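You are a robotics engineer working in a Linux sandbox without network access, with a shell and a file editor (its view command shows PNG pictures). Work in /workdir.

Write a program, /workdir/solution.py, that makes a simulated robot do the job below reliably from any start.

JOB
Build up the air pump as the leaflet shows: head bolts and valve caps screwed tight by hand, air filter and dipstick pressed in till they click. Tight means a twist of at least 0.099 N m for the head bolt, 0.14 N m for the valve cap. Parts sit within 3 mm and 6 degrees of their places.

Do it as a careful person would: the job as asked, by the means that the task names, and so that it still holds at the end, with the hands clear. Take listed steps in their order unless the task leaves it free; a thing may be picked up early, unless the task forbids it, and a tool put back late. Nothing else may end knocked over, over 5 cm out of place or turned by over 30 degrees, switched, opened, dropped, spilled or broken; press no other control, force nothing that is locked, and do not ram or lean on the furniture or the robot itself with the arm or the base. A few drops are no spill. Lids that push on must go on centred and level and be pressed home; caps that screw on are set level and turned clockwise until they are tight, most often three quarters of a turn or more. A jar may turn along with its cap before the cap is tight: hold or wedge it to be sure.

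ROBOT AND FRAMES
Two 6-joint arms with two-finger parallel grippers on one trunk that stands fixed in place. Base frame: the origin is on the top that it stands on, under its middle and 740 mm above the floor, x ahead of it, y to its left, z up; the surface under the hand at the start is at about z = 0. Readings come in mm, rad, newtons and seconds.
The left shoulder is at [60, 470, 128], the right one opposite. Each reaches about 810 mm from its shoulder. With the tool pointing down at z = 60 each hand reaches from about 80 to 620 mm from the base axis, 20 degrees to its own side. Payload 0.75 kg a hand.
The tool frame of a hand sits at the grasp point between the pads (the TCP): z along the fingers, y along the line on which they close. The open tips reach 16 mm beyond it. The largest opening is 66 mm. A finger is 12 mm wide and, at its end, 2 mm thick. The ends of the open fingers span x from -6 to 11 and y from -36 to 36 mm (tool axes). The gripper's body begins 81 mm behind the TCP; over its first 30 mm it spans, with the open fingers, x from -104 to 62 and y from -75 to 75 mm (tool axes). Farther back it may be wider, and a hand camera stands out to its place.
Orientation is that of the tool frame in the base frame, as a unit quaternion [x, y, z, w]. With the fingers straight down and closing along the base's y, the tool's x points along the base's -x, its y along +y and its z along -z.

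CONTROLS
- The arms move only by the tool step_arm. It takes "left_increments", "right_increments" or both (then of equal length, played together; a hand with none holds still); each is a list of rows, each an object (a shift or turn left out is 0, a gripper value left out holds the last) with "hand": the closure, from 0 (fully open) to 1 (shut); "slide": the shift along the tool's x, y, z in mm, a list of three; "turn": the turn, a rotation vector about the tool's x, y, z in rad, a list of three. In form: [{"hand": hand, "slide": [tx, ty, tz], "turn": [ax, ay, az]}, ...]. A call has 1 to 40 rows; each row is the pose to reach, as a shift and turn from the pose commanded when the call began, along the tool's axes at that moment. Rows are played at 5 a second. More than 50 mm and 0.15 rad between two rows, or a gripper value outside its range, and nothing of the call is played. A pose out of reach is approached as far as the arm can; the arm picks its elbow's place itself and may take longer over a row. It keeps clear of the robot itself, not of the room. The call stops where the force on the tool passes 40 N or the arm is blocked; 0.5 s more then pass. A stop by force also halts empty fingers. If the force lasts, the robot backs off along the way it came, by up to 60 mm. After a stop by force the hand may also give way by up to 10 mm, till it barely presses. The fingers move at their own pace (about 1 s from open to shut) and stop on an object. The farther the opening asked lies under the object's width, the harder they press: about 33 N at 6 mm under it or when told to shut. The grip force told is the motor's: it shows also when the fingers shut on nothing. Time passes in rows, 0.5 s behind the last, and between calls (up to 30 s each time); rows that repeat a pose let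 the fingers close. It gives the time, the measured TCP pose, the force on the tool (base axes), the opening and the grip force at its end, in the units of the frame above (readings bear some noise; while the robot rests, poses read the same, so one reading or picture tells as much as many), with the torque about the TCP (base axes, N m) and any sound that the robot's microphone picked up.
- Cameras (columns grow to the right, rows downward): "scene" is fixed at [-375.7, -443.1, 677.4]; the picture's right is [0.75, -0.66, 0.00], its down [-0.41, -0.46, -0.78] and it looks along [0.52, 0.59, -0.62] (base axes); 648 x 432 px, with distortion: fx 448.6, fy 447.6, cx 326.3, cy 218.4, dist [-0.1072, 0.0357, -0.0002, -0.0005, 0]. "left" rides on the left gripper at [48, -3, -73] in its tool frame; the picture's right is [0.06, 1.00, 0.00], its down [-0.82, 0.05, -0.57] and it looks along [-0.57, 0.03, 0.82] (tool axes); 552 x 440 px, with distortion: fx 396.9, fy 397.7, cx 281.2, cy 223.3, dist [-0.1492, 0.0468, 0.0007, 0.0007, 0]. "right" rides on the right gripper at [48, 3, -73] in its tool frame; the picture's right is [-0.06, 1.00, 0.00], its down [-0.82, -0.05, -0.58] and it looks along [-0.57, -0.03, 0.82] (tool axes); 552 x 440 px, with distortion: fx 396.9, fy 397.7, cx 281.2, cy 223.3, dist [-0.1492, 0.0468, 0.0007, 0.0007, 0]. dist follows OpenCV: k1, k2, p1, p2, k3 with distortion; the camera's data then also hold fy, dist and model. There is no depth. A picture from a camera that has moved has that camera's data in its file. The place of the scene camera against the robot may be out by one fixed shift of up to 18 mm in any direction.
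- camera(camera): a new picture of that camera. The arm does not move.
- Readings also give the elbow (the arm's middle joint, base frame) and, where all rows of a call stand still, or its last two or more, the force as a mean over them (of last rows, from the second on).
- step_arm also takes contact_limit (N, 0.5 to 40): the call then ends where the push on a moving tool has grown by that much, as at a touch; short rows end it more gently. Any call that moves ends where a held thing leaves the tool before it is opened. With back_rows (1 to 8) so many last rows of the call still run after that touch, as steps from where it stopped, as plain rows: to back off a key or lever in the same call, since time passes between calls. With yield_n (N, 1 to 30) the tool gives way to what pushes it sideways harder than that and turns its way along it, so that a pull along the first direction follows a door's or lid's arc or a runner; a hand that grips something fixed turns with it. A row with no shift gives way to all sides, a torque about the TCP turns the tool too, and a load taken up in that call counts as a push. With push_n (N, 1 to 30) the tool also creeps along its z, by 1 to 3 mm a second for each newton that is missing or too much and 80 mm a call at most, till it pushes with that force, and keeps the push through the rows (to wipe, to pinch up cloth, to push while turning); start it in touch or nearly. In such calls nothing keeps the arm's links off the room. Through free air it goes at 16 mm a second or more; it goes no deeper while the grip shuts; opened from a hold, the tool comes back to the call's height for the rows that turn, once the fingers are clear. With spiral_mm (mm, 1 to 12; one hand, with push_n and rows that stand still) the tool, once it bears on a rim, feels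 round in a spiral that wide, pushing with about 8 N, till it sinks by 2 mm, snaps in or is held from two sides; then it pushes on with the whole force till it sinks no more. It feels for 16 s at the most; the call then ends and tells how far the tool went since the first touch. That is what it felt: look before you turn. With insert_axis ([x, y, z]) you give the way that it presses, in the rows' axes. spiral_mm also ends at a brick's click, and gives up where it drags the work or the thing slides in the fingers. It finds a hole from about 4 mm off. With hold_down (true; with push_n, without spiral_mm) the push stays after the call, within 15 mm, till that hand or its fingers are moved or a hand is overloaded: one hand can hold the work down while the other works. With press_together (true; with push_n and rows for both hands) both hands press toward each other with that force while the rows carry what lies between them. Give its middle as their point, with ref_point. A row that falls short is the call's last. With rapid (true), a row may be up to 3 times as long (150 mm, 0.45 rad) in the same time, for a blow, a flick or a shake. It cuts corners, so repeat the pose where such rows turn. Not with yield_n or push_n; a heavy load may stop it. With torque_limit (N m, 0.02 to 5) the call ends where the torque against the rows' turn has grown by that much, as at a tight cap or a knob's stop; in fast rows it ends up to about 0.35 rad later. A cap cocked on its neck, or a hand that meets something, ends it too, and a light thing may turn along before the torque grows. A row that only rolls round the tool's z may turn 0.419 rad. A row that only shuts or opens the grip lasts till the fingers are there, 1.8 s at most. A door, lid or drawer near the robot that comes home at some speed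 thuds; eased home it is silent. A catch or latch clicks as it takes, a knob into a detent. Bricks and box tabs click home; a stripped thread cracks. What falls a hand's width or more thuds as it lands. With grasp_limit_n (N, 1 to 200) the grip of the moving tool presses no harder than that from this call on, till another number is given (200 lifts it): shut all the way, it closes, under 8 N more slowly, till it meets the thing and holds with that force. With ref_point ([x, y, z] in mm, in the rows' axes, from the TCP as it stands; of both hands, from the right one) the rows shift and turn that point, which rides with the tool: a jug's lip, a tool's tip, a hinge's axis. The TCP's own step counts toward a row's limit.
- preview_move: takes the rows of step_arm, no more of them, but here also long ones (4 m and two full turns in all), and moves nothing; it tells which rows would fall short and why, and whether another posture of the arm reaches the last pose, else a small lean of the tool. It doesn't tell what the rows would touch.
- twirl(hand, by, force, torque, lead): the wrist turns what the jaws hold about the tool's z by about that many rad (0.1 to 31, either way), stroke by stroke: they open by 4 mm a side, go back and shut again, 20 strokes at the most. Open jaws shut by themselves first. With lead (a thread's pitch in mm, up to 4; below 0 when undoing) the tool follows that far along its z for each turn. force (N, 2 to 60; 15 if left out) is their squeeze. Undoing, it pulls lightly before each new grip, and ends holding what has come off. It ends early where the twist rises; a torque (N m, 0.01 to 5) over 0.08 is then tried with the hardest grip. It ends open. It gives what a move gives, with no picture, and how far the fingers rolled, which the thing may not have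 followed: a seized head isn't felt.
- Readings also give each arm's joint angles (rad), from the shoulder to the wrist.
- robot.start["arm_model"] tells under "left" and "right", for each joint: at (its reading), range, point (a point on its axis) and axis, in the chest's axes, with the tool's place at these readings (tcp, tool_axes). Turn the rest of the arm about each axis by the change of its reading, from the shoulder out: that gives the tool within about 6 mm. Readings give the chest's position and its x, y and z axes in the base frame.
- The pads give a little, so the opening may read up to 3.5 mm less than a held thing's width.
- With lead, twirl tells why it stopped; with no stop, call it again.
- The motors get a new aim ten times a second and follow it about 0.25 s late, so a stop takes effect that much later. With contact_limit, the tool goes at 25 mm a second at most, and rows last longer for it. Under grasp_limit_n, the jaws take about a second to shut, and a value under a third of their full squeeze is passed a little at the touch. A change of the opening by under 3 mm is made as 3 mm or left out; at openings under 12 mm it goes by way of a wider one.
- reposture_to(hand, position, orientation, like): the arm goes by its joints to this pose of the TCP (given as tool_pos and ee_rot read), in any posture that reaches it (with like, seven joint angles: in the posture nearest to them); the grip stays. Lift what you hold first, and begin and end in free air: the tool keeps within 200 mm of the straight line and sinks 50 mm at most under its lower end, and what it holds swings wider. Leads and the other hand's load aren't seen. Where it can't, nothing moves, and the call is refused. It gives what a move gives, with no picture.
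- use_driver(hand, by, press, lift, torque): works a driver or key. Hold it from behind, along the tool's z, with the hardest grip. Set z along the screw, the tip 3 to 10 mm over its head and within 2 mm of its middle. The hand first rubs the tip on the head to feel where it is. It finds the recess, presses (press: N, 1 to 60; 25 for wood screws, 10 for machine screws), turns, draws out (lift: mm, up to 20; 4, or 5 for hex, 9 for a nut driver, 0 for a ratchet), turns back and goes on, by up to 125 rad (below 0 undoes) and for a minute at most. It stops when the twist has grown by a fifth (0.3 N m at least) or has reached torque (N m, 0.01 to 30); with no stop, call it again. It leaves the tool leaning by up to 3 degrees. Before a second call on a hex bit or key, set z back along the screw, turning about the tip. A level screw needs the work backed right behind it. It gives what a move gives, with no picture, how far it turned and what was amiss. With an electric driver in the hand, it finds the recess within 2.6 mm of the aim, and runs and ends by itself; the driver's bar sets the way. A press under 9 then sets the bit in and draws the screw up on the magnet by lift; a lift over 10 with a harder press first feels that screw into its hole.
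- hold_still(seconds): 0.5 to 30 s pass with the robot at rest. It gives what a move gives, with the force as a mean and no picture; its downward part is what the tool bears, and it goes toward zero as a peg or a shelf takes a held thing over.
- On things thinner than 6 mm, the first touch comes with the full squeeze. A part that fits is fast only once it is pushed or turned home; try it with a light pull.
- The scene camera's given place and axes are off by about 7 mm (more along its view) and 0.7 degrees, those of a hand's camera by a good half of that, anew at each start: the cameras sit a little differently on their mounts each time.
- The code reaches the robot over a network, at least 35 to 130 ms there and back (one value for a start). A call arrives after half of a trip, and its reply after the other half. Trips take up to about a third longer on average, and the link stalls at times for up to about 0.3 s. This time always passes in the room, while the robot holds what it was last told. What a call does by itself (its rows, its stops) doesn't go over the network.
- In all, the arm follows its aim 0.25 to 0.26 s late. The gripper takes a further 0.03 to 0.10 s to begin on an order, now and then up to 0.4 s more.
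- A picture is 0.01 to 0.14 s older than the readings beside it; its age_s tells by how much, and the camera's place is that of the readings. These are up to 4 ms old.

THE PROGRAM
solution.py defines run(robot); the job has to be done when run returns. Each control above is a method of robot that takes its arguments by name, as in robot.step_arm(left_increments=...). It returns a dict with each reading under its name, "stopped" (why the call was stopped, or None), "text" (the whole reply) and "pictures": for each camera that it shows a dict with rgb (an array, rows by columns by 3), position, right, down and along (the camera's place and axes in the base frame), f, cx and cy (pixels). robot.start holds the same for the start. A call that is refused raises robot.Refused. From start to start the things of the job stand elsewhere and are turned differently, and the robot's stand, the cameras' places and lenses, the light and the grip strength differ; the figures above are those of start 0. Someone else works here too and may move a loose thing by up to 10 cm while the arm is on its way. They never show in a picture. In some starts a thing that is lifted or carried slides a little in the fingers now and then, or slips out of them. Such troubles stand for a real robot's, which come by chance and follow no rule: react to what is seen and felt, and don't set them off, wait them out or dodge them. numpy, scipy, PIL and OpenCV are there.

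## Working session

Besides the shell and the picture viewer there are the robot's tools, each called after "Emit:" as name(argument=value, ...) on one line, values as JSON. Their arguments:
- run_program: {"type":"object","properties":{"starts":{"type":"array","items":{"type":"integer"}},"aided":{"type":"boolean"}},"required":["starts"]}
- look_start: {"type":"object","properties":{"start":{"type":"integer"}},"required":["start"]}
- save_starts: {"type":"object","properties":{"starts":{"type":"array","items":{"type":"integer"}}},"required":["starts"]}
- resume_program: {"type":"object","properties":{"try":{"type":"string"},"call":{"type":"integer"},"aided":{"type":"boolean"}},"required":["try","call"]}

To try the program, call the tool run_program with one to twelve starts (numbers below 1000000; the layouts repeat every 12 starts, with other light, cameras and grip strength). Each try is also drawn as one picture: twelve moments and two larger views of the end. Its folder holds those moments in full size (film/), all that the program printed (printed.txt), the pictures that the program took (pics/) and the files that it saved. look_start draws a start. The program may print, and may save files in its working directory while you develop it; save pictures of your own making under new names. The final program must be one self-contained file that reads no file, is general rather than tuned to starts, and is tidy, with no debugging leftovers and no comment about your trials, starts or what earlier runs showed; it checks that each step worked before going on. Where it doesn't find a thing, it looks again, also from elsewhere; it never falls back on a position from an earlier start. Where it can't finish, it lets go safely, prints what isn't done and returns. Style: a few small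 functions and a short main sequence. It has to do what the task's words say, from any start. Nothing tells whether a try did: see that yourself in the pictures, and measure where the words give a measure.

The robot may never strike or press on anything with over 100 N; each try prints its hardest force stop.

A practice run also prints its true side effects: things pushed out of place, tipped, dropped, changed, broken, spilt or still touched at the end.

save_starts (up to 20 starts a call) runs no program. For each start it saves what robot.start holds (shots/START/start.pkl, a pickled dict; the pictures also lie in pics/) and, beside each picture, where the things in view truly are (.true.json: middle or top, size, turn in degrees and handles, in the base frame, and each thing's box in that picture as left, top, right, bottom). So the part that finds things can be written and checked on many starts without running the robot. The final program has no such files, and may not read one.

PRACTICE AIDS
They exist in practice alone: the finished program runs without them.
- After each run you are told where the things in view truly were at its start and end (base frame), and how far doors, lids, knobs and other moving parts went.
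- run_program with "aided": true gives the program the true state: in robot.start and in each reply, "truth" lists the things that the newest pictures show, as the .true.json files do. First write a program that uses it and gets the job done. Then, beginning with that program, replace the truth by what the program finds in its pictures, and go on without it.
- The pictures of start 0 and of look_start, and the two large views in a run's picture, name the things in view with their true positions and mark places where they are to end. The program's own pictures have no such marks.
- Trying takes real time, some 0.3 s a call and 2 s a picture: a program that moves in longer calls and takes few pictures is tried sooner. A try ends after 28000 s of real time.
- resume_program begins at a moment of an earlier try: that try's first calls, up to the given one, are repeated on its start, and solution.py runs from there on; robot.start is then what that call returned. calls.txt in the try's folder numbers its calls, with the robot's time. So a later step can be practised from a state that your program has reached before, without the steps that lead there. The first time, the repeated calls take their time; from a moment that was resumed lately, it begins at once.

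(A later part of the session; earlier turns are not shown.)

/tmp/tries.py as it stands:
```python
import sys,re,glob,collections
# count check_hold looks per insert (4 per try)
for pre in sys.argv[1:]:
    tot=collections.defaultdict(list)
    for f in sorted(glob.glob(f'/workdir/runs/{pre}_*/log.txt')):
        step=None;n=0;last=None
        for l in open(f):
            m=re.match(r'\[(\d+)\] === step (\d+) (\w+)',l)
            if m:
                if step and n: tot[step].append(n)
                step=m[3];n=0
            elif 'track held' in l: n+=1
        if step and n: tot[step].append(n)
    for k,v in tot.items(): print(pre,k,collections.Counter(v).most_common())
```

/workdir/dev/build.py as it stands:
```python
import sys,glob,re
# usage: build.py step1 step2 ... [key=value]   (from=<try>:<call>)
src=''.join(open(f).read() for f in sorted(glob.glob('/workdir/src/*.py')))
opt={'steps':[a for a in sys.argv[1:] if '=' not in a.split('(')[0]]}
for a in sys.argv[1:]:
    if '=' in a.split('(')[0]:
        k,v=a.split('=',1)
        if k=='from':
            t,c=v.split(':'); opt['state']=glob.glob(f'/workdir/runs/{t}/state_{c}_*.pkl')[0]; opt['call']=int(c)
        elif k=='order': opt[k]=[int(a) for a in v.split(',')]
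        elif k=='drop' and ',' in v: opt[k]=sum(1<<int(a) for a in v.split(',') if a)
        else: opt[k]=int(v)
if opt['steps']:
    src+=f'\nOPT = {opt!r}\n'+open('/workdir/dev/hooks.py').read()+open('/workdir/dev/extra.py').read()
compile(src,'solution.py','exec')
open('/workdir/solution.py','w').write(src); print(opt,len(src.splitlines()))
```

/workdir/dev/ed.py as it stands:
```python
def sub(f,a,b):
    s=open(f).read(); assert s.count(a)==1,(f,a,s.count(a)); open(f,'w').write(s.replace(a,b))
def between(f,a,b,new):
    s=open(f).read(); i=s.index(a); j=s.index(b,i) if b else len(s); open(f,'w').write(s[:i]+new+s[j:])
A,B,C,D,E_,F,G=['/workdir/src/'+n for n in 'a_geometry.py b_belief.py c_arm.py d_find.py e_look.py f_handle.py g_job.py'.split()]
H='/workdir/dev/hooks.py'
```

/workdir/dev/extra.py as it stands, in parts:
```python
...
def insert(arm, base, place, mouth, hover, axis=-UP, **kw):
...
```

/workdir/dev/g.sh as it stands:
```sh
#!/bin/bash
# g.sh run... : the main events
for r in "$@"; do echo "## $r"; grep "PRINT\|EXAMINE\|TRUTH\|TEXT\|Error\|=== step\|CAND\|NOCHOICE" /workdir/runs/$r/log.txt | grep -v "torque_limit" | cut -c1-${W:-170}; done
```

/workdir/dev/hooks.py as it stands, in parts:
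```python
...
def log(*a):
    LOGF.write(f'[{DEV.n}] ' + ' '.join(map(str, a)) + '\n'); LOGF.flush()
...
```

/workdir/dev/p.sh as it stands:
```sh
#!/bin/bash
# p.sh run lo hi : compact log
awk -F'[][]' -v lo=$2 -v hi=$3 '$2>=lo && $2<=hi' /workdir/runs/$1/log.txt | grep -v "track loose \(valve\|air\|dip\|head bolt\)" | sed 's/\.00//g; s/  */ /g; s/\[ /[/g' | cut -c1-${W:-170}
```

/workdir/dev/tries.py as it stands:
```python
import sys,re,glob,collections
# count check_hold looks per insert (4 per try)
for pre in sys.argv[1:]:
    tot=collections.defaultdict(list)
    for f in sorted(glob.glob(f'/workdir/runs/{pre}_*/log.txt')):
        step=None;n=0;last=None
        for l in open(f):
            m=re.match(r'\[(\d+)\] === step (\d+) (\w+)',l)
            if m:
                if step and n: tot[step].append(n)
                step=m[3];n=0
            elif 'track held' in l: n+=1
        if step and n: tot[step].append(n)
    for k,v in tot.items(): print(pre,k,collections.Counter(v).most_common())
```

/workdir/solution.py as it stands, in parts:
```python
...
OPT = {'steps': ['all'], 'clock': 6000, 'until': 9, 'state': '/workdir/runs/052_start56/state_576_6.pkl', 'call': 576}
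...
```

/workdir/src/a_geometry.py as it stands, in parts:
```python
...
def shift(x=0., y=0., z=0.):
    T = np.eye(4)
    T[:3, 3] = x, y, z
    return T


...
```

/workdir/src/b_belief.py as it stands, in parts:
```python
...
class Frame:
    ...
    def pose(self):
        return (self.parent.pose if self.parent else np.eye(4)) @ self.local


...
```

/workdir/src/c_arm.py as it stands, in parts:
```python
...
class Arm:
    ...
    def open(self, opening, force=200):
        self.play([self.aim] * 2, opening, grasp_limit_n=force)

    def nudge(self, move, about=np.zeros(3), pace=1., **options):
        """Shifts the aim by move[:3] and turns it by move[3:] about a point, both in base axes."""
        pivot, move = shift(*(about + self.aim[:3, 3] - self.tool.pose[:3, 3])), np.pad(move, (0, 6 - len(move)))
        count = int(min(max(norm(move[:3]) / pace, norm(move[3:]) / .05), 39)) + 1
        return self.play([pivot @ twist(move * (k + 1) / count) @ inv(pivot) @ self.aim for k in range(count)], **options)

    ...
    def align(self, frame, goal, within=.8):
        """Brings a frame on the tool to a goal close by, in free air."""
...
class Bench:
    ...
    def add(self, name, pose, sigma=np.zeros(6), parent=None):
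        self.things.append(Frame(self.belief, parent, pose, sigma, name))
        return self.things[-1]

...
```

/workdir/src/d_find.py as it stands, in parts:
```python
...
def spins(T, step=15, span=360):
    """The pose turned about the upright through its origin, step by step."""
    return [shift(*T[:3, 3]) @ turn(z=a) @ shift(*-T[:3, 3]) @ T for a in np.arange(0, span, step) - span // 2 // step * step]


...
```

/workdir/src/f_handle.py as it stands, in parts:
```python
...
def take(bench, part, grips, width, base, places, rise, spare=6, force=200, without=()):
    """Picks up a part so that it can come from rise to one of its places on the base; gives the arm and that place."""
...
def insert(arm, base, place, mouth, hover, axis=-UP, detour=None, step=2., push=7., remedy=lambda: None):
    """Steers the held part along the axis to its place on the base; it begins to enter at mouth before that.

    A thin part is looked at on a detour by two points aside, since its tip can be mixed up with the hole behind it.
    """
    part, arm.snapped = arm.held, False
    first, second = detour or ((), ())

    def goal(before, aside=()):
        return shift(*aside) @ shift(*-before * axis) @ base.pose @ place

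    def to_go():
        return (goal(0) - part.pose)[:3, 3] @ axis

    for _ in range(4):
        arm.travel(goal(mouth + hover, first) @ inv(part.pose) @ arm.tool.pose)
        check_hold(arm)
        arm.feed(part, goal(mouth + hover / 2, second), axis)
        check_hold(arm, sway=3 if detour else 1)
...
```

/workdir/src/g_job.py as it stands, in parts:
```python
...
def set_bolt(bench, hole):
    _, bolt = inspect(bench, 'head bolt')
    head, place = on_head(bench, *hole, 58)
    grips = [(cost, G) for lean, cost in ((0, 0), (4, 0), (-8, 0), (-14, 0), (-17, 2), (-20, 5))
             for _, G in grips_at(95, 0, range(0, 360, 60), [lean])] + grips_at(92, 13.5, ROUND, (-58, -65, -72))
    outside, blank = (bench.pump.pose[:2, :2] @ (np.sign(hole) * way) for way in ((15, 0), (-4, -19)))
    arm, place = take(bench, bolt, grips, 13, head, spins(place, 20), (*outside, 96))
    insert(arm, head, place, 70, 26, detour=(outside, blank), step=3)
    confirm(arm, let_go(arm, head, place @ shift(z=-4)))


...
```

```bash
cd /workdir; W=170 dev/p.sh 053_start56 576 760 | head -130
```

```text
[576] === step 6 set_bolt ((-22, -22),) clock 645 real 0 cpu 1
[581] r 22 tcp [31.81 -72.19 209.34] z [11.88 -3.29] yaw 163 lag [2.18 -0.13 0.42] F [1 8 2] M 0.03 w 65.9 0.0
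[582] r 22 tcp [50.26 -190.04 209.74] z [-4.04 -8.43] yaw 67 lag [0.15 1.06 -0.09] F [2 4 0] M 0.01 w 65.9 0.1
[583] r 4 tcp [50.45 -189.14 162.67] z [-4.02 -8.10] yaw 66 lag [-0.11 0.17 -1.64] F [0 1 3] M 0 w 65.9 0.1
[584] track loose crankcase 0.62 moved [0.31 -0.08 -0.12] at [153.79 46.19 0.13] r[-0.03 -0.06 -0.49]
[584] track on barrel 0.66 moved [0.14 -0.04 -0.04] at [0.54 0.04 58.09] r[0.32 -0.08 0.21]
[584] track on head 0.68 moved [0.04 -0 0.09] at [0.11 0.40 108.02] r[0.12 -0.05 -0.04]
[588] CHOICE right ['11.1/-6/0', '15.0/-6/0', '9.9/37/0', '15.0/36/0']
[590] r 5 tcp [56.31 -176.68 152.41] z [-0.44 -0.31] yaw 61 lag [0.72 -0.30 2.32] F [2 6 1] M -0 w 65.9 0.1
[593] r 3 tcp [56.62 -176.96 127.74] z [0.22 0.62] yaw 60 lag [0.36 0.04 -3.16] F [0 2 2] M -0.04 w 65.9 0.0
[595] r 2 tcp [57.43 -177.77 126.57] z [0.41 0.32] yaw 60 lag [-0.24 0.94 -1.86] F [-1 -0 1] M 0.01 w 24.5 0.0
[596] r 3 tcp [57.48 -177.08 117.36] z [0.21 0.20] yaw 60 lag [-0.23 -0.48 -0.80] F [0 -1 2] M 0.01 w 24.5 0.0
[597] r 3 tcp [57.65 -176.28 110.55] z [0.20 0.20] yaw 60 lag [-0.61 -1.28 -1.12] F [0 1 3] M 0.02 w 24.5 0.0
[598] r 3 tcp [56.34 -177.69 105.84] z [0.19 0.20] yaw 60 lag [0.41 -0.25 -0.82] F [0 1 2] M 0.02 w 24.5 0.0
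[599] r 3 tcp [56.33 -177.89 103.33] z [0.19 0.20] yaw 60 lag [0.62 0.12 -0.83] F [1 0 2] M 0.03 w 24.5 0.0
[600] r 3 tcp [56.31 -177.40 100.63] z [0.08 0.15] yaw 60 lag [0.83 -0.08 -0.13] F [0 0 1] M 0.02 w 24.5 0.0
[601] r 2 tcp [56.12 -177.70 99.12] z [0.18 0.20] yaw 60 lag [1.24 0.22 0.10] F [0 1 2] M 0.03 w 24.5 0.0
[603] r 2 tcp [56.23 -177.94 98.70] z [-0.03 0.09] yaw 60 lag [0.71 0.37 0.60] F [0 -0 3] M 0 w 12.0 33.5
[604] r 3 head bolt [53.69 -180.65 12.34] z [0.45 0.61] yaw 60 lag [0.60 -0.50 2.30] F [0 0 -3] M 0 w 12.0 33.5
[605] r 3 head bolt [53.43 -181.26 19.47] z [0.37 0.29] yaw 60 lag [1.20 0.48 3.99] F [0 0 -4] M -0.01 w 12.0 33.7
[606] r 3 head bolt [53.85 -181 26.86] z [0.36 0.30] yaw 60 lag [1.25 0.43 2.62] F [1 0 -5] M -0.03 w 12.0 33.1
[607] r 3 head bolt [54.23 -181.12 30.84] z [0.26 0.24] yaw 60 lag [1.25 0.71 2.62] F [-0 0 -5] M -0.03 w 12.0 33.2
[608] r 3 head bolt [54.20 -180.58 34.40] z [0.22 0.09] yaw 60 lag [1.44 0.63 2.93] F [0 -0 -3] M -0.01 w 12.0 33.2
[612] r 22 head bolt [-35.48 -21.91 167.26] z [-0.60 -0.22] yaw 119 lag [-0.39 0.51 -1.58] F [-1 -9 -5] M 0.04 w 12.0 32.9
[613] r 2 head bolt [-36.16 -20.91 152.35] z [-0.77 -0.01] yaw 120 lag [0.60 -0.82 1.70] F [2 11 4] M 0.01 w 12.0 32.7
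[614] track held head bolt 0.65 moved [0.13 0.48 -0.25] at [2.21 -0.34 94.41] r[-90.33 155.21 0.07]
[614] track loose crankcase 0.71 moved [0.72 -0.15 -0.18] at [153.89 46.24 0.17] r[-0.04 -0.04 -0.49]
[614] track on head 0.75 moved [0.03 0 -0.13] at [0.12 0.38 107.99] r[0.06 -0.08 -0.01]
[614] track on head bolt 0.55 moved [-0.02 -0.05 -0.42] at [22.10 22.33 53.65] r[-0.07 -0.40 179.75]
[615] r 9 head bolt [-26.26 -9.31 150] z [-0.56 -0.69] yaw 120 lag [1.26 0.17 -2.63] F [-2 -7 -5] M -0.01 w 12.0 32.9
[615] PRINT set_bolt: the right arm is at the end of its reach
[616] r 1 head bolt [-25.83 -9.98 150.97] z [-0.69 -0.89] yaw 119 lag [-0.20 1 -1] F [1 10 2] M 0.01 w 12.0 33.3
[617] r 1 head bolt [-25.86 -9.69 157.66] z [-0.68 -1.14] yaw 120 lag [-0.20 1.10 -2.80] F [-1 -6 -3] M 0.03 w 12.0 33.4
[620] r 22 head bolt [53.90 -178.40 40.16] z [0.25 -0.64] yaw 60 lag [0.77 -0.76 -3.67] F [1 0 2] M 0.01 w 12.0 33.2
[621] track held head bolt 0.76 moved [0.04 0.36 -1.81] at [1.86 -0.22 96.23] r[-90.32 155.05 -0.19]
[621] track loose crankcase 0.46 moved [0 0 0] at [153.89 46.24 0.16] r[-0.04 -0.04 -0.49]
[622] r 2 head bolt [54.76 -179.67 33.59] z [0.15 -0.52] yaw 60 lag [0.17 0.53 0.72] F [1 0 2] M -0.02 w 12.0 32.8
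[623] r 1 head bolt [53.73 -180.67 32.60] z [0.36 0.02] yaw 60 lag [0.95 0.84 1.10] F [-2 -5 -1] M -0.01 w 12.0 33.6
[624] r 1 head bolt [55.59 -179.49 32.60] z [-0.13 0.14] yaw 60 lag [0.51 -0.27 1.10] F [-3 -5 -2] M -0.02 w 12.0 33.3
[625] r 1 head bolt [54.51 -180.50 30.90] z [-0.12 0.14] yaw 61 lag [1.43 0.06 2.80] F [3 5 0] M 0.02 w 12.0 33.3
[626] r 1 head bolt [53.83 -180.90 31.60] z [-0.13 0.14] yaw 61 lag [2.71 0.48 3.28] F [0 2 -3] M 0.02 w 12.0 33.4
[627] r 1 head bolt [54.08 -180.99 31.88] z [0.26 -0.04] yaw 61 lag [2.78 1.18 3.68] F [1 1 -3] M -0.01 w 12.0 32.6
[628] r 1 head bolt [54.36 -180.50 31.97] z [0.16 -0.10] yaw 61 lag [0.19 -0.05 -0.10] F [0 0 -1] M -0.02 w 12.0 33.3
[629] r 1 head bolt [55.14 -180.47 32.07] z [0 -0.06] yaw 61 lag [-0.12 -0.06 -0.20] F [-1 -1 -1] M -0.01 w 12.0 33.2
[630] r 3 head bolt [55.68 -179.19 29.13] z [-0.04 -0.22] yaw 60 lag [-0.60 -1.01 -2.30] F [-0 0 1] M -0.03 w 12.0 33.4
[631] r 1 head bolt [55.68 -179.29 28.93] z [-0.04 -0.22] yaw 60 lag [-0.77 -1.21 -2.10] F [0 1 1] M -0.01 w 12.0 32.8
[632] r 1 head bolt [55.94 -179.52 28.71] z [0.03 -0.32] yaw 60 lag [-1.35 -1.05 -1.90] F [0 2 0] M -0.03 w 12.0 33.0
[633] r 1 head bolt [55.88 -179.79 28.54] z [0.07 -0.16] yaw 60 lag [-1.73 -1.09 -1.71] F [-1 0 1] M -0.02 w 12.0 33.1
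[634] r 1 head bolt [55.78 -179.89 28.45] z [0.07 -0.16] yaw 60 lag [-1.99 -0.97 -1.61] F [-1 1 0] M -0.02 w 12.0 32.8
[635] r 1 head bolt [55.78 -179.89 28.35] z [0.07 -0.16] yaw 60 lag [-2.30 -0.89 -1.51] F [-0 0 0] M -0.02 w 12.0 32.6
[636] r 1 head bolt [55.98 -179.97 28.35] z [-0.10 -0.12] yaw 60 lag [-2.51 -0.82 -1.51] F [-0 -1 -1] M 0.05 w 12.0 33.0
[637] r 1 head bolt [55.35 -180.93 28.49] z [0.04 0.10] yaw 60 lag [-2.42 -0.17 -1.61] F [-1 -2 -2] M 0 w 12.0 33.0
[638] r 1 head bolt [55.65 -181.01 28.50] z [-0.12 0.14] yaw 60 lag [-2.45 0.06 -1.61] F [-1 -1 -2] M 0 w 12.0 32.8
[639] r 1 head bolt [55.26 -180.84 28.59] z [0.04 0.10] yaw 60 lag [-2.44 0.21 -1.71] F [-1 -3 -0] M 0.02 w 12.0 33.2
[640] r 1 head bolt [55.36 -180.74 28.59] z [0.04 0.10] yaw 60 lag [-2.55 0.28 -1.71] F [-2 -2 -2] M 0.03 w 12.0 33.1
[641] r 3 head bolt [55.96 -179.28 24.73] z [-0.20 -0.18] yaw 60 lag [-2.78 -0.61 -2.90] F [1 2 1] M 0.01 w 12.0 32.9
[642] r 3 head bolt [54.87 -179.31 19.53] z [0.08 -0.16] yaw 61 lag [-2.42 -0.89 -2.71] F [1 -0 2] M 0.01 w 12.0 32.8
[643] r 3 head bolt [54.66 -179.31 14.23] z [0.08 -0.16] yaw 61 lag [-2.24 -1.16 -2.41] F [1 1 2] M -0.02 w 12.0 33.2
[644] r 3 head bolt [54.52 -180.33 9.79] z [0.16 0.15] yaw 60 lag [-2.19 -0.93 -1.89] F [0 1 1] M 0 w 12.0 32.7
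[645] r 3 head bolt [54.57 -179.76 7.65] z [0.12 -0.01] yaw 60 lag [-2.10 -1.36 -1.98] F [0 1 1] M -0.02 w 12.0 32.9
[646] r 3 head bolt [55.13 -179.86 6.84] z [0.02 -0.07] yaw 60 lag [-2.42 -1.26 -3.18] F [0 -0 1] M 0.01 w 12.0 32.9
[647] r 3 head bolt [54.63 -180.16 4.33] z [0.02 -0.07] yaw 60 lag [-1.92 -0.96 -2.68] F [0 2 2] M -0.02 w 12.0 32.7
[648] r 1 tcp [56.28 -177.89 100.84] z [-0.34 -0.27] yaw 61 lag [-0.20 0 -0.30] F [-0 -1 -2] M -0.03 w 12.0 32.8
[649] r 2 tcp [56.66 -177.69 101.82] z [-0.41 -0.17] yaw 60 lag [-0.60 -0.20 -1.30] F [1 -1 -3] M 0.03 w 23.9 0.0
[650] r 8 tcp [56.94 -178.09 144.71] z [-0.51 -0.40] yaw 60 lag [-0.80 0.10 0.90] F [-1 1 -4] M 0 w 23.9 0.0
[653] r 8 tcp [61.37 -162.93 164.30] z [-9.61 -22.11] yaw 66 lag [-0.49 -0.86 -1.69] F [-3 -7 -1] M -0 w 65.4 0.1
[657] r 22 tcp [86.03 -184.83 157.22] z [0.06 0.21] yaw 150 lag [0.95 -0.77 1] F [3 4 1] M -0.01 w 65.4 0.0
[658] r 8 tcp [90.20 -189.50 157.95] z [-4.83 1.23] yaw 166 lag [1.71 -0.61 -0.90] F [-1 -2 -0] M 0.03 w 65.4 0.0
[662] r 22 tcp [59.47 -174.99 157.37] z [1.41 4.98] yaw 73 lag [0.23 0.43 0.34] F [3 5 0] M 0 w 65.4 0.1
[663] r 22 tcp [25.96 -160.62 157.33] z [4.55 -2.45] yaw -32 lag [-1.64 2.06 -0.20] F [-0 -4 -1] M -0.02 w 65.4 0.0
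[664] r 2 tcp [25.95 -160.33 157.43] z [4.44 -2.45] yaw -33 lag [-1.96 1.90 -0.32] F [-0 -1 1] M 0.02 w 65.4 0.1
[665] EXAMINE head bolt True [207.61 -135.27 55.98] tilt 1 toward -142
[665] hyps 1/-142:0.57x32 2/163:0.80x79 0/158:0.63x81 | - - - | 1/-61:0.45x35 2/153:0.76x74 0/-75:0.56x79 | 0/-151:0.42x33 2/171:0.75x79 0/151:0.60x77 | - - - | - - - | -
[666] l 1 tcp [75.49 357.61 263.59] z [0.44 -2.28] yaw -31 lag [-0.80 -2 -2.70] F [-1 -0 -1] M 0.03 w 65.9 0.0
[669] r 22 tcp [2.45 -128.43 203.53] z [-7.66 -9.64] yaw 52 lag [0.47 -0.72 0.35] F [-1 -6 -3] M -0.03 w 65.4 0.1
[670] r 13 tcp [-6.46 -115.14 224.25] z [0.02 -19.65] yaw 90 lag [-0.46 -0.38 0.01] F [-1 -5 -2] M -0.01 w 65.4 0.1
[671] track loose crankcase 0.75 moved [-0.09 0.24 0.06] at [154.32 45.90 0] r[-0 0.01 -0.41]
[674] r 11 tcp [45.80 -294.82 160.65] z [-5.36 -8.23] yaw 58 lag [1.69 -1.07 0.79] F [2 3 1] M 0.02 w 65.4 0.2
[675] track loose crankcase 0.58 moved [-0.64 -0.16 -0.13] at [154.09 45.91 0] r[-0 0.01 -0.40]
[679] CHOICE right ['15.0/3/0', '15.0/3/0', '9.9/38/0', '15.0/36/0']
[681] r 4 tcp [54.55 -284.85 155.42] z [0.11 0.08] yaw 60 lag [1.31 0.01 -0.41] F [2 3 0] M -0.02 w 65.4 0.2
[684] r 3 tcp [55.64 -284.98 126.45] z [0.05 0.11] yaw 60 lag [0.15 0.15 -1.46] F [0 -0 2] M -0 w 65.4 0.0
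[686] r 2 tcp [56.01 -285.21 125.55] z [-0.18 0.25] yaw 60 lag [-0.15 0.55 -0.46] F [-1 0 3] M 0 w 25.5 0.1
[687] r 3 tcp [56.24 -285.53 116.12] z [0.15 0.17] yaw 60 lag [-0.20 0.30 -0.60] F [0 -0 2] M -0.02 w 25.5 0.0
[688] r 3 tcp [55.75 -285.64 110.03] z [0.11 0.01] yaw 60 lag [0.25 0.55 -0.96] F [-0 1 3] M 0.01 w 25.5 0.1
[689] r 3 tcp [56.73 -284.53 106.02] z [0.10 0.02] yaw 60 lag [-0.75 -0.33 -0.98] F [-0 0 2] M -0.03 w 25.5 0.0
[690] r 3 tcp [56.53 -284.83 103.51] z [0.09 0.02] yaw 60 lag [-0.90 -0.17 -0.90] F [-1 1 2] M -0 w 25.5 0.0
[691] r 3 tcp [55.72 -285.84 101.22] z [-0.01 -0.04] yaw 60 lag [-0.32 0.83 -0.60] F [1 2 2] M 0.03 w 25.5 0.2
[692] r 2 tcp [55.63 -285.64 99.60] z [0.09 0.02] yaw 61 lag [-0.22 0.96 -0.45] F [0 -0 2] M -0.03 w 25.5 0.1
[694] r 2 tcp [55.89 -285.82 98.73] z [-0.06 -0.17] yaw 60 lag [0.78 0.14 0.80] F [0 -1 5] M -0.02 w 12.0 33.1
[695] r 3 head bolt [53.83 -289.44 13.55] z [0.14 0.39] yaw 60 lag [0.50 0.50 1.50] F [0 -0 -4] M -0.01 w 12.0 33.0
[696] r 3 head bolt [53.98 -289.53 22.31] z [-0.01 0.18] yaw 60 lag [0.73 1.08 1.27] F [1 0 -5] M -0.02 w 12.0 33.1
[697] r 3 head bolt [54.01 -288.85 26.61] z [-0.02 0.18] yaw 60 lag [0.91 0.81 2.04] F [1 1 -4] M -0.03 w 12.0 33.0
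[698] r 3 head bolt [53.83 -289.07 30.41] z [-0.03 0.19] yaw 60 lag [1.28 1.03 2.24] F [1 -0 -4] M 0 w 12.0 33.0
[699] r 3 head bolt [54.63 -288.19 35.31] z [-0.03 0.19] yaw 60 lag [0.76 0.28 1.34] F [-0 1 -4] M -0.07 w 12.0 33.1
[702] r 21 head bolt [-37.32 -20.87 153.23] z [-0.51 0.24] yaw 119 lag [1.17 -1.20 0.78] F [-1 -9 -6] M -0 w 12.0 32.9
[703] track held head bolt 0.64 moved [-0.70 -0.10 -0.31] at [2.25 0.67 94.07] r[-90.27 155.47 -0.94]
[703] track loose crankcase 0.73 moved [-0.24 0.99 0.25] at [154.15 46.10 0.01] r[-0 0.02 -0.44]
[703] track on head 0.76 moved [0.03 -0 0.07] at [0.13 0.38 108.02] r[0.07 -0.08 -0.01]
[703] track on head bolt 0.55 moved [-0.01 -0.01 -0.09] at [22.10 22.32 53.58] r[-0.08 -0.41 179.86]
[704] r 9 head bolt [-28.90 -10.99 147.05] z [-0.10 -0.09] yaw 120 lag [3.13 1.31 1.15] F [-0 -9 -5] M 0.02 w 12.0 32.8
[704] PRINT set_bolt: the right arm is at the end of its reach
[705] r 1 head bolt [-29.12 -11.61 144.72] z [-0.24 0.12] yaw 120 lag [0.50 0.30 2.40] F [2 12 3] M 0.03 w 12.0 32.8
[706] r 1 head bolt [-28.96 -12.64 151.14] z [-0.35 -0.34] yaw 120 lag [0.50 2.10 0.90] F [-1 -9 -5] M 0 w 12.0 32.8
[711] r 22 head bolt [54.51 -286.26 110.41] z [0.37 -0.86] yaw 61 lag [-1.02 -0.65 -2.11] F [-1 -1 2] M -0 w 12.0 32.9
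[712] r 4 head bolt [54.66 -286.40 39.14] z [0.26 -0.84] yaw 61 lag [-0.95 -0.53 -2.28] F [0 1 1] M 0.01 w 12.0 32.8
[713] track held head bolt 0.72 moved [-0.06 0.03 -0.04] at [2.27 0.74 94.09] r[-90.48 155.38 -1.01]
[714] r 2 head bolt [53.73 -288.26 34.11] z [0.04 -0.28] yaw 61 lag [1.10 0.58 0.75] F [0 0 1] M -0 w 12.0 33.3
[715] r 1 head bolt [53.73 -288.49 32.47] z [0.12 0.04] yaw 61 lag [1.33 0.53 1.66] F [-1 -1 -1] M -0.02 w 12.0 33.3
[716] r 3 head bolt [54.02 -288.16 29.50] z [0.05 -0.28] yaw 61 lag [-0.09 0.18 -2.10] F [1 0 1] M 0.02 w 12.0 32.3
[717] r 3 head bolt [53.92 -287.87 24.93] z [-0.16 0.03] yaw 60 lag [0.39 -0.44 -2.50] F [0 0 3] M -0.01 w 12.0 32.3
[718] r 3 head bolt [54.13 -287.25 19.01] z [-0.32 0.07] yaw 60 lag [0.66 -1.29 -1.60] F [-0 1 2] M -0 w 12.0 33.4
[719] r 3 head bolt [54.17 -287.10 14.08] z [-0.08 -0.07] yaw 61 lag [0.35 -1.75 -1.70] F [0 0 2] M 0.04 w 12.0 33.1
[720] r 3 head bolt [53.47 -287.72 9.37] z [0.09 -0.12] yaw 61 lag [0.78 -1.60 -0.76] F [0 0 1] M -0.01 w 12.0 33.5
[721] r 3 head bolt [53.41 -287.98 7.30] z [0.13 0.04] yaw 61 lag [1.07 -1.75 -0.66] F [0 3 1] M -0.03 w 12.0 33.8
[722] r 3 head bolt [53.31 -288.28 6.30] z [0.13 0.04] yaw 61 lag [1.46 -1.56 -1.66] F [0 1 1] M -0 w 12.0 32.7
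[723] r 3 head bolt [53.21 -288.28 5.20] z [0.13 0.04] yaw 61 lag [1.92 -1.58 -2.37] F [0 -0 1] M -0.02 w 12.0 32.7
[724] r 2 head bolt [53.37 -288.58 4.58] z [0.03 -0.02] yaw 61 lag [2.34 -1.20 -2.48] F [1 1 9] M -0 w 12.0 33.6
[725] r 1 tcp [54.72 -286.03 99.38] z [0.01 -0.86] yaw 60 lag [0.20 0.10 -0.70] F [1 0 -4] M -0.04 w 12.0 33.0
[726] r 2 tcp [52.97 -284.65 99.45] z [0.06 -0.70] yaw 60 lag [2 -1.30 -0.80] F [-0 1 -2] M -0.02 w 23.9 0.1
[727] r 8 tcp [53.09 -285.88 142.83] z [0.06 -0.90] yaw 60 lag [1.90 -0.20 0.90] F [1 -0 -1] M 0.03 w 23.9 0.1
[730] r 8 tcp [62.49 -271.87 164.66] z [-12.81 -20.34] yaw 57 lag [0.04 -1.14 -1.65] F [-2 -3 -2] M -0 w 65.9 0.0
[734] r 22 tcp [84.42 -298.22 158.40] z [0.21 0.16] yaw 140 lag [0.29 -0.35 0.34] F [2 4 1] M 0.01 w 65.9 0.1
[735] r 8 tcp [88.46 -303.79 156] z [-4.48 1.76] yaw 157 lag [0.53 -0.10 1.52] F [-2 -3 -2] M -0.02 w 65.9 0.0
[739] r 22 tcp [60.74 -285.46 157.48] z [2.16 4.94] yaw 64 lag [-0.70 1.81 -0.60] F [3 3 1] M -0 w 65.9 0.1
[740] r 22 tcp [28.50 -265.42 157.14] z [4.18 -3.28] yaw -42 lag [-1.26 3.35 0.36] F [-1 -3 -1] M 0.01 w 65.9 0.1
[741] r 2 tcp [27.13 -264.33 156.95] z [4.04 -3.38] yaw -43 lag [-0.15 2.44 0.56] F [-1 -3 -1] M 0.02 w 65.9 0.0
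[742] EXAMINE head bolt True [206.82 -242.07 56.28] tilt 1 toward -92
[742] hyps 1/-92:0.63x34 2/154:0.82x80 0/155:0.67x81 | 1/-61:0.47x37 2/149:0.81x78 0/163:0.64x80 | 0/-147:0.38x31 2/157:0.80x81 1/94:0.56x75 | - - - | - - - | - - - | - -
[743] l 1 tcp [76.64 358.47 264.71] z [0.71 -3.43] yaw -31 lag [-1.20 -0.60 -1] F [1 -0 -0] M -0 w 65.9 0.0
```

```bash
cd /workdir; python3 - <<'EOF'
exec(open('/workdir/dev/ed.py').read())
sub(G, '''    outside, blank = (bench.pump.pose[:2, :2] @ (np.sign(hole) * way) for way in ((15, 0), (-4, -19)))
    arm, place = take(bench, bolt, grips, 13, head, spins(place, 20), (*outside, 96))
    insert(arm, head, place, 70, 26, detour=(outside, blank), step=3)
''', '''    outward = np.sign(hole[0])
    arm, place = take(bench, bolt, grips, 13, head, spins(place, 20), (15 * outward, 0, 96))
    insert(arm, head, place, 70, 26, detour=(15 * outward, -19 * outward), step=3)
''')
sub(F, '''    first, second = detour or ((), ())

    def goal(before, aside=()):
        return shift(*aside) @ shift(*-before * axis) @ base.pose @ place
''', '''    first, second = detour or (0, 0)

    def goal(before, aside=0):
        return shift(aside) @ shift(*-before * axis) @ base.pose @ place
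''')
EOF
python3 dev/build.py all clock=6000 until=9 from=052_start56:576
```

```text
{'steps': ['all'], 'clock': 6000, 'until': 9, 'state': '/workdir/runs/052_start56/state_576_6.pkl', 'call': 576} 1934
```

Emit:
resume_program(try="052_start56", call=576)

```text
start 56: the program ran to its end; ended at 943 s after 255 calls; force stops 0; side effects: none; picture: runs/054_start56/film.png
truly, at the start (base frame, mm): piston middle [43.0, 136.0, 17.0], turned -105.0 degrees; piston pin middle [25.0, -100.0, 21.0], turned 1.0 degrees; cylinder barrel middle [42.0, 276.0, 28.0], turned -84.0 degrees; cylinder head middle [137.0, 233.0, 14.0], turned -94.0 degrees; valve spring middle [88.0, -169.0, 8.0], turned -88.0 degrees; brass valve middle [8.0, -152.0, 7.0], turned -118.0 degrees; valve spring middle [45.0, -237.0, 8.0], turned -61.0 degrees; head bolt middle [210.0, -131.0, 57.0], turned -90.0 degrees; head bolt middle [210.0, -167.0, 57.0], turned -90.0 degrees; head bolt middle [210.0, -203.0, 57.0], turned -90.0 degrees; head bolt middle [210.0, -239.0, 57.0], turned -90.0 degrees; valve cap middle [123.0, -127.0, 11.0], turned -74.0 degrees; valve cap middle [116.0, -221.0, 11.0], turned -91.0 degrees; air filter middle [220.0, 336.0, 50.0], turned -90.0 degrees; dipstick middle [220.0, 274.0, 26.0], turned -90.0 degrees; leaflet middle [395.0, 103.0, 133.0], turned -96.0 degrees
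truly, at the end (base frame, mm): cylinder barrel middle [156.0, 49.0, 86.0], turned -90.0 degrees; cylinder head middle [155.0, 49.0, 122.0], turned -90.0 degrees; valve spring middle [88.0, -169.0, 8.0], turned -88.0 degrees; brass valve middle [8.0, -152.0, 7.0], turned -118.0 degrees; valve spring middle [45.0, -237.0, 8.0], turned -61.0 degrees; head bolt middle [133.0, 27.0, 106.0], turned -21.0 degrees; head bolt middle [177.0, 27.0, 106.0], turned -90.0 degrees; head bolt middle [177.0, 71.0, 106.0], turned 89.0 degrees; head bolt middle [133.0, 71.0, 106.0], turned 90.0 degrees; valve cap middle [123.0, -127.0, 11.0], turned -74.0 degrees; valve cap middle [116.0, -221.0, 11.0], turned -91.0 degrees; air filter middle [220.0, 336.0, 50.0], turned -90.0 degrees; dipstick middle [220.0, 274.0, 26.0], turned -90.0 degrees; crankcase middle [147.0, 49.0, 46.0], turned -90.0 degrees; leaflet middle [395.0, 103.0, 133.0], turned -96.0 degrees; silicone spray can middle [543.0, 495.0, 100.0], turned -84.0 degrees
```

```bash
cd /workdir; W=150 dev/p.sh 054_start56 608 660 | grep -v "track on\|loose crank" | head -60; python3 dev/tries.py 054; python3 dev/build.py all clock=6000 until=21 from=052_start58:1379
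```

```text
[608] r 3 head bolt [53.67 -179.89 34] z [0.25 -0.16] yaw 60 lag [-0.10 2.28 3.77] F [-0 1 -4] M -0.02 w 12.0 32.6
[609] r 1 head bolt [54.04 -179.90 34.49] z [0.15 -0.21] yaw 60 lag [-0.30 2.38 4] F [0 0 -4] M 0.01 w 12.0 32.9
[613] r 22 head bolt [-34.86 -18.16 165.02] z [-0.64 -0.02] yaw 119 lag [-1.06 -3.75 -0.33] F [-0 2 1] M -0 w 12.0 33.2
[614] r 2 head bolt [-35.04 -18.85 152.93] z [-0.83 0.19] yaw 119 lag [-0.48 -3.38 1.14] F [2 12 3] M -0 w 12.0 33.1
[615] track held head bolt 0.64 moved [-0.71 1.34 -0.33] at [1.19 -0.16 95.47] r[-90 154.61 -0.74]
[616] r 12 head bolt [-19.61 -21.22 149.44] z [-0.12 -0.51] yaw 120 lag [3.35 1.76 -1.65] F [2 12 3] M 0 w 12.0 32.6
[617] r 8 head bolt [-9.75 -18.04 146.99] z [-0.24 -0.80] yaw 120 lag [3.53 -0.72 -2.65] F [-2 -10 -5] M -0.03 w 12.0 32.2
[618] r 5 head bolt [-5.64 -21.80 141.55] z [-0.03 0.01] yaw 120 lag [3.16 0.24 -0.06] F [1 12 4] M -0.02 w 12.0 33.2
[619] r 2 head bolt [-3.86 -22 140.45] z [-0.02 0.01] yaw 120 lag [2.90 0.44 0.24] F [3 12 5] M -0.05 w 12.0 33.2
[620] track held head bolt 0.74 moved [-0.01 0.05 0.28] at [1.14 -0.17 95.20] r[-90.09 154.46 -0.80]
[621] r 8 head bolt [-12.60 -21.85 137.43] z [0.06 -0.33] yaw 120 lag [-1.42 1.05 -0.17] F [2 11 4] M 0.02 w 12.0 32.8
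[622] r 6 head bolt [-17.44 -22 134.27] z [-0.02 -0.18] yaw 120 lag [-1.75 1.17 0.02] F [2 12 4] M 0.01 w 12.0 33.3
[623] r 3 head bolt [-20.61 -21.79 131.67] z [-0.04 -0.18] yaw 120 lag [-0.92 1.16 0.11] F [1 11 3] M -0 w 12.0 32.9
[625] r 1 head bolt [-21.59 -21.59 130.39] z [-0.10 -0.23] yaw 120 lag [0.87 0.41 1.41] F [2 12 4] M 0.03 w 12.0 32.3
[626] r 3 head bolt [-21.57 -21.73 129.97] z [-0.16 -0.33] yaw 120 lag [1.01 0.84 -1.20] F [1 11 4] M -0 w 12.0 32.9
[627] r 3 head bolt [-22.01 -22.43 126.82] z [-0 -0.03] yaw 120 lag [1.29 1.23 -1] F [1 11 3] M -0.02 w 12.0 32.9
[628] r 3 head bolt [-21.34 -22.43 123.15] z [-0.21 0.08] yaw 120 lag [0.96 1.35 -0.30] F [1 11 3] M -0 w 12.0 32.9
[629] r 3 head bolt [-21.62 -21.76 122.14] z [-0.27 -0.02] yaw 120 lag [1.34 1.10 -2.29] F [-1 3 -0] M 0.02 w 12.0 33.4
[630] r 3 head bolt [-21.94 -21.14 118.13] z [-0.12 0.03] yaw 120 lag [1.59 0.38 -1.29] F [1 10 3] M -0.02 w 12.0 32.5
[631] r 3 head bolt [-22.31 -22.57 114.89] z [-0.11 0.29] yaw 120 lag [2.03 1.19 -0.99] F [2 11 3] M -0.05 w 12.0 32.9
[632] r 3 head bolt [-21.97 -21.88 110.19] z [-0.11 0.29] yaw 120 lag [1.92 0.69 0.72] F [1 10 3] M -0.03 w 12.0 32.5
[633] r 3 head bolt [-21.75 -21.69 107.19] z [-0.11 0.29] yaw 120 lag [1.76 0.27 0.73] F [1 10 2] M -0.01 w 12.0 33.4
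[634] r 3 head bolt [-22.40 -21.52 104.49] z [0.01 -0.17] yaw 120 lag [2.31 0.65 0.34] F [1 11 2] M -0.03 w 12.0 33.1
[635] r 3 head bolt [-22.54 -21.63 101.87] z [0.11 -0.23] yaw 120 lag [2.47 0.94 -0.07] F [1 11 2] M -0.01 w 12.0 33.2
[636] r 3 head bolt [-21.38 -21.53 99.09] z [0.01 -0.17] yaw 120 lag [1.65 0.87 -0.27] F [1 8 1] M -0 w 12.0 33.3
[637] r 3 head bolt [-21.35 -21.83 96.69] z [0.01 -0.17] yaw 120 lag [1.49 1.25 -0.87] F [2 10 2] M 0.02 w 12.0 33.6
[638] r 3 head bolt [-21.54 -21.73 95.69] z [0.01 -0.17] yaw 120 lag [1.52 1.24 -2.88] F [0 4 -1] M 0.03 w 12.0 32.9
[639] r 3 head bolt [-21.52 -20.97 92.77] z [-0.05 -0.27] yaw 120 lag [1.57 0.72 -2.98] F [2 8 3] M -0.04 w 12.0 33.1
[640] r 3 head bolt [-21.60 -22 87.02] z [-0.04 -0.01] yaw 120 lag [1.64 1.24 -0.19] F [1 10 1] M 0.01 w 12.0 33.3
[641] r 3 head bolt [-21.03 -21.73 86.52] z [-0.21 -0.06] yaw 120 lag [1.34 1.11 -2.68] F [1 7 1] M 0.03 w 12.0 33.7
[642] r 3 head bolt [-22.03 -21.25 82.49] z [-0.01 -0.17] yaw 120 lag [1.81 0.81 -1.68] F [1 10 3] M 0 w 12.0 32.8
[643] r 3 head bolt [-21.82 -21.25 79.79] z [-0.01 -0.17] yaw 120 lag [1.59 0.83 -1.99] F [0 9 1] M -0 w 12.0 32.9
[644] r 3 head bolt [-21.53 -21.81 76.12] z [-0.05 -0.01] yaw 120 lag [1.36 1.15 -1.29] F [0 9 1] M -0.03 w 12.0 33.1
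[645] r 3 head bolt [-21.79 -21.26 73.88] z [-0.01 -0.16] yaw 120 lag [1.53 0.83 -2.09] F [1 9 2] M -0.06 w 12.0 33.7
[646] r 3 head bolt [-21.42 -22.18 67.65] z [-0.09 0.15] yaw 120 lag [1.31 1.25 1.21] F [1 7 -0] M 0.01 w 12.0 33.5
[647] r 3 head bolt [-21.22 -21.81 67.33] z [-0.15 0.05] yaw 120 lag [1.14 1.12 -1.49] F [1 9 1] M 0.01 w 12.0 32.6
[648] r 3 head bolt [-21.31 -21.81 65.73] z [-0.15 0.05] yaw 120 lag [1.10 1.06 -2.88] F [2 8 1] M -0 w 12.0 33.3
[649] r 3 head bolt [-21.20 -21.64 63.02] z [-0.21 -0.05] yaw 120 lag [1 1 -3.18] F [-0 2 -1] M -0.04 w 12.0 33.4
[650] r 3 head bolt [-21.49 -21.25 61.82] z [-0.21 -0.05] yaw 120 lag [1.18 0.61 -4.98] F [0 5 2] M 0.02 w 12.0 32.6
[651] r 3 head bolt [-21.83 -21.32 56.71] z [-0.06 -0] yaw 120 lag [1.33 0.56 -2.87] F [0 8 2] M 0 w 12.0 33.5
[652] r 1 head bolt [-21.83 -21.52 55.81] z [-0.06 -0] yaw 120 lag [1.33 0.72 -2.92] F [1 8 2] M -0.02 w 12.0 33.0
[653] track held head bolt 0.77 moved [-0.13 -1.83 -0.02] at [2.64 0.87 95.27] r[-89.99 155.81 -0.95]
[654] r 1 tcp [-23.83 -19.86 152.02] z [0.80 -1.40] yaw 120 lag [0.76 1.62 -0.87] F [1 -0 -4] M 0.03 w 12.0 33.0
[655] r 2 tcp [-23.93 -19.76 152.52] z [0.80 -1.39] yaw 120 lag [0.86 1.52 -1.37] F [-0 3 -1] M -0.01 w 23.9 0.1
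[656] r 6 tcp [-23.97 -20.63 186.91] z [0.80 -1.14] yaw 120 lag [0.96 2.42 -0.77] F [-1 -8 -3] M 0.04 w 23.9 0.1
[660] r 6 tcp [-12.63 -35.41 165.74] z [-3.22 3.83] yaw 132 lag [1.85 0.26 0.73] F [2 8 1] M -0.04 w 65.5 0.0
054 set_bolt [(3, 3)]
{'steps': ['all'], 'clock': 6000, 'until': 21, 'state': '/workdir/runs/052_start58/state_1379_17.pkl', 'call': 1379} 1934
```

Emit:
resume_program(try="052_start58", call=1379)

```text
start 58: the program ran to its end; ended at 2037 s after 270 calls; force stops 0; side effects: none; picture: runs/055_start58/film.png
truly, at the start (base frame, mm): piston middle [17.0, 200.0, 17.0], turned -59.0 degrees; piston pin middle [25.0, -100.0, 21.0], turned 1.0 degrees; cylinder barrel middle [12.0, 298.0, 28.0], turned -59.0 degrees; cylinder head middle [123.0, 209.0, 14.0], turned -96.0 degrees; brass valve middle [62.0, -54.0, 7.0], turned -82.0 degrees; valve spring middle [-20.0, -118.0, 8.0], turned -128.0 degrees; brass valve middle [134.0, -251.0, 7.0], turned -102.0 degrees; valve spring middle [34.0, -253.0, 8.0], turned -94.0 degrees; head bolt middle [210.0, -131.0, 57.0], turned -90.0 degrees; head bolt middle [210.0, -167.0, 57.0], turned -90.0 degrees; head bolt middle [210.0, -203.0, 57.0], turned -90.0 degrees; head bolt middle [210.0, -239.0, 57.0], turned -90.0 degrees; valve cap middle [91.0, -112.0, 11.0], turned -90.0 degrees; valve cap middle [144.0, -117.0, 11.0], turned -68.0 degrees; air filter middle [220.0, 336.0, 50.0], turned -90.0 degrees; dipstick middle [220.0, 274.0, 26.0], turned -90.0 degrees
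truly, at the end (base frame, mm): cylinder barrel middle [155.0, 50.0, 86.0], turned -90.0 degrees; cylinder head middle [155.0, 50.0, 122.0], turned -90.0 degrees; head bolt middle [177.0, 72.0, 98.0], turned 88.0 degrees; head bolt middle [177.0, 28.0, 98.0], turned -130.0 degrees; head bolt middle [133.0, 72.0, 98.0], turned -153.0 degrees; head bolt middle [133.0, 28.0, 98.0], turned -63.0 degrees; valve cap middle [156.0, 2.0, 140.0], turned -97.0 degrees; valve cap middle [155.0, 98.0, 140.0], turned -47.0 degrees; air filter middle [220.0, 336.0, 50.0], turned -90.0 degrees; dipstick middle [220.0, 274.0, 26.0], turned -90.0 degrees; crankcase middle [147.0, 51.0, 46.0], turned -90.0 degrees; leaflet middle [426.0, 76.0, 133.0], turned -89.0 degrees; wood block middle [542.0, -428.0, 20.0], turned -87.0 degrees; grease tin middle [545.0, -300.0, 30.0], turned -85.0 degrees
```

```bash
cd /workdir; W=170 dev/g.sh 055_start58 | head -40; python3 dev/tries.py 055
```

```text
## 055_start58
[1379] === step 17 set_cap ((0, 48),) clock 1692 real 0 cpu 2
[1443] === step 18 set_cap ((0, -48),) clock 1760 real 88 cpu 11
[1503] === step 19 screw_cap ((0, 48),) clock 1822 real 179 cpu 20
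[1578] === step 20 screw_cap ((0, -48),) clock 1932 real 421 cpu 25
055 set_cap [(4, 2)]
```

```bash
cd /workdir; cat >> dev/extra.py <<'EOF'
if OPT.get('misplace'):
    _let_go, MIS = let_go, set()
    def let_go(arm, base, rest, *a, **kw):
        if DEV.step in (17, 18) and DEV.step not in MIS:
            MIS.add(DEV.step); log('PRINT dev misplace')
            arm.nudge(np.r_[0, 0, 12.]); arm.align(arm.held, shift(*((OPT['misplace'], 0) if DEV.step == 17 else (0, OPT['misplace'])), 11) @ base.pose @ rest)
        return _let_go(arm, base, rest, *a, **kw)
EOF
python3 dev/build.py all clock=6000 until=19 misplace=8 from=052_start58:1379
```

```text
{'steps': ['all'], 'clock': 6000, 'until': 19, 'misplace': 8, 'state': '/workdir/runs/052_start58/state_1379_17.pkl', 'call': 1379} 1941
```

Emit:
resume_program(try="052_start58", call=1379)

```text
start 58: the program ran to its end; ended at 2983 s after 650 calls; force stops 0; side effects: none; picture: runs/056_start58/film.png
truly, at the start (base frame, mm): piston middle [17.0, 200.0, 17.0], turned -59.0 degrees; piston pin middle [25.0, -100.0, 21.0], turned 1.0 degrees; cylinder barrel middle [12.0, 298.0, 28.0], turned -59.0 degrees; cylinder head middle [123.0, 209.0, 14.0], turned -96.0 degrees; brass valve middle [62.0, -54.0, 7.0], turned -82.0 degrees; valve spring middle [-20.0, -118.0, 8.0], turned -128.0 degrees; brass valve middle [134.0, -251.0, 7.0], turned -102.0 degrees; valve spring middle [34.0, -253.0, 8.0], turned -94.0 degrees; head bolt middle [210.0, -131.0, 57.0], turned -90.0 degrees; head bolt middle [210.0, -167.0, 57.0], turned -90.0 degrees; head bolt middle [210.0, -203.0, 57.0], turned -90.0 degrees; head bolt middle [210.0, -239.0, 57.0], turned -90.0 degrees; valve cap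 middle [91.0, -112.0, 11.0], turned -90.0 degrees; valve cap middle [144.0, -117.0, 11.0], turned -68.0 degrees; air filter middle [220.0, 336.0, 50.0], turned -90.0 degrees; dipstick middle [220.0, 274.0, 26.0], turned -90.0 degrees
truly, at the end (base frame, mm): cylinder barrel middle [155.0, 50.0, 86.0], turned -90.0 degrees; cylinder head middle [155.0, 50.0, 122.0], turned -90.0 degrees; head bolt middle [177.0, 72.0, 98.0], turned 88.0 degrees; head bolt middle [177.0, 28.0, 98.0], turned -129.0 degrees; head bolt middle [133.0, 72.0, 98.0], turned -153.0 degrees; head bolt middle [133.0, 28.0, 98.0], turned -63.0 degrees; valve cap middle [155.0, 98.0, 145.0], turned -91.0 degrees; valve cap middle [156.0, 16.0, 146.0], turned -80.0 degrees; air filter middle [220.0, 336.0, 50.0], turned -90.0 degrees; dipstick middle [220.0, 274.0, 26.0], turned -90.0 degrees; silicone spray can middle [543.0, 495.0, 100.0], turned -84.0 degrees; wood block middle [542.0, -428.0, 20.0], turned -87.0 degrees; grease tin middle [545.0, -300.0, 30.0], turned -85.0 degrees; leaflet middle [427.0, 76.0, 133.0], turned -89.0 degrees; crankcase middle [147.0, 50.0, 46.0], turned -90.0 degrees; carton middle [543.0, 613.0, 20.0], turned -87.0 degrees
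[1479] set_cap: the valve cap is not where it was
[1928] set_cap: the valve cap does not sit right
[1945] set_cap: no hand has room to take the valve cap
[1959] set_cap: no hand has room to take the valve cap
[1973] set_cap: no hand has room to take the valve cap
[1987] set_cap: no hand has room to take the valve cap
[2001] set_cap: no hand has room to take the valve cap
[2015] set_cap: no hand has room to take the valve cap
[2029] set_cap: no hand has room to take the valve cap
[2029] Not done
```

```bash
cd /workdir; grep -n "PRINT\|EXAMINE\|SITS\|TRUTH\|CAND\|CHOICE\|=== step" runs/056_start58/log.txt | cut -c1-230 | head -70
```

```text
1:[1379] === step 17 set_cap ((0, 48),) clock 1692 real 0 cpu 0
8:[1387] CHOICE right ['9.0/-2/20', '15.0/-2/20', '8.0/10/20', '15.0/10/20']
75:[1444] PRINT dev misplace
92:[1461] SITS valve cap None [0.00 0.00 0.00] 0.0
101:[1479] EXAMINE valve cap False [154.17  99.00 143.62] tilt 0 toward 125
103:[1479] PRINT set_cap: the valve cap is not where it was
169:[1538] CAND valve cap 0.60@92,-111,0 0.41@302,35,-0 0.38@20,-99,15 0.35@14,-114,15 0.35@14,-90,15 0.32@183,96,15
176:[1554] EXAMINE valve cap True [301.09  33.32  11.55] tilt 180 toward 139
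184:[1565] CHOICE right ['15.0/5/20', '15.0/5/20', '8.0/10/20', '15.0/10/20']
255:[1626] SITS valve cap True [0.01 0.24 0.32] 1.1
256:[1626] === step 18 set_cap ((0, -48),) clock 1998 real 368 cpu 59
263:[1637] CHOICE left ['10.6/-119/0', '15.0/-119/0', '15.0/8/0', '15.0/8/0']
312:[1697] EXAMINE valve cap True [ 19.78 198.76  11.55] tilt 180 toward 53
319:[1708] CHOICE left ['15.0/-22/50', '15.0/-24/50', '15.0/-50/40', '15.0/-50/40', '15.0/127/40', '15.0/-52/35']
366:[1766] EXAMINE valve cap True [ 20.47 202.15  14.93] tilt 90 toward 28
373:[1775] CHOICE left ['15.0/-52/50', '15.0/-56/50', '15.0/-50/40', '15.0/-50/40']
422:[1835] EXAMINE valve cap True [ 20.65 199.31  10.45] tilt 0 toward -104
429:[1844] CHOICE left ['15.0/-7/0', '15.0/-7/0', '9.5/-11/0', '15.0/-11/0']
493:[1896] PRINT dev misplace
510:[1913] SITS valve cap None [0.00 0.00 0.00] 0.0
517:[1928] EXAMINE valve cap True [156.30  16.09 144.96] tilt 54 toward 81
519:[1928] PRINT set_cap: the valve cap does not sit right
536:[1943] NOCHOICE left 2304
538:[1945] NOCHOICE right 2304
539:[1945] NOCHOICE left 0
540:[1945] NOCHOICE right 0
541:[1945] NOCHOICE left 2304
542:[1945] NOCHOICE right 2304
543:[1945] NOCHOICE left 0
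544:[1945] NOCHOICE right 0
545:[1945] PRINT set_cap: no hand has room to take the valve cap
560:[1957] NOCHOICE left 2304
562:[1959] NOCHOICE right 2304
563:[1959] NOCHOICE left 0
564:[1959] NOCHOICE right 0
565:[1959] NOCHOICE left 2304
566:[1959] NOCHOICE right 2304
567:[1959] NOCHOICE left 0
568:[1959] NOCHOICE right 0
569:[1959] PRINT set_cap: no hand has room to take the valve cap
584:[1971] NOCHOICE left 2304
586:[1973] NOCHOICE right 2304
587:[1973] NOCHOICE left 0
588:[1973] NOCHOICE right 0
589:[1973] NOCHOICE left 2304
590:[1973] NOCHOICE right 2304
591:[1973] NOCHOICE left 0
592:[1973] NOCHOICE right 0
593:[1973] PRINT set_cap: no hand has room to take the valve cap
608:[1985] NOCHOICE left 2304
610:[1987] NOCHOICE right 2304
611:[1987] NOCHOICE left 0
612:[1987] NOCHOICE right 0
613:[1987] NOCHOICE left 2304
614:[1987] NOCHOICE right 2304
615:[1987] NOCHOICE left 0
616:[1987] NOCHOICE right 0
617:[1987] PRINT set_cap: no hand has room to take the valve cap
632:[1999] NOCHOICE left 2304
634:[2001] NOCHOICE right 2304
635:[2001] NOCHOICE left 0
636:[2001] NOCHOICE right 0
637:[2001] NOCHOICE left 2304
638:[2001] NOCHOICE right 2304
639:[2001] NOCHOICE left 0
640:[2001] NOCHOICE right 0
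641:[2001] PRINT set_cap: no hand has room to take the valve cap
656:[2013] NOCHOICE left 2304
658:[2015] NOCHOICE right 2304
659:[2015] NOCHOICE left 0
```

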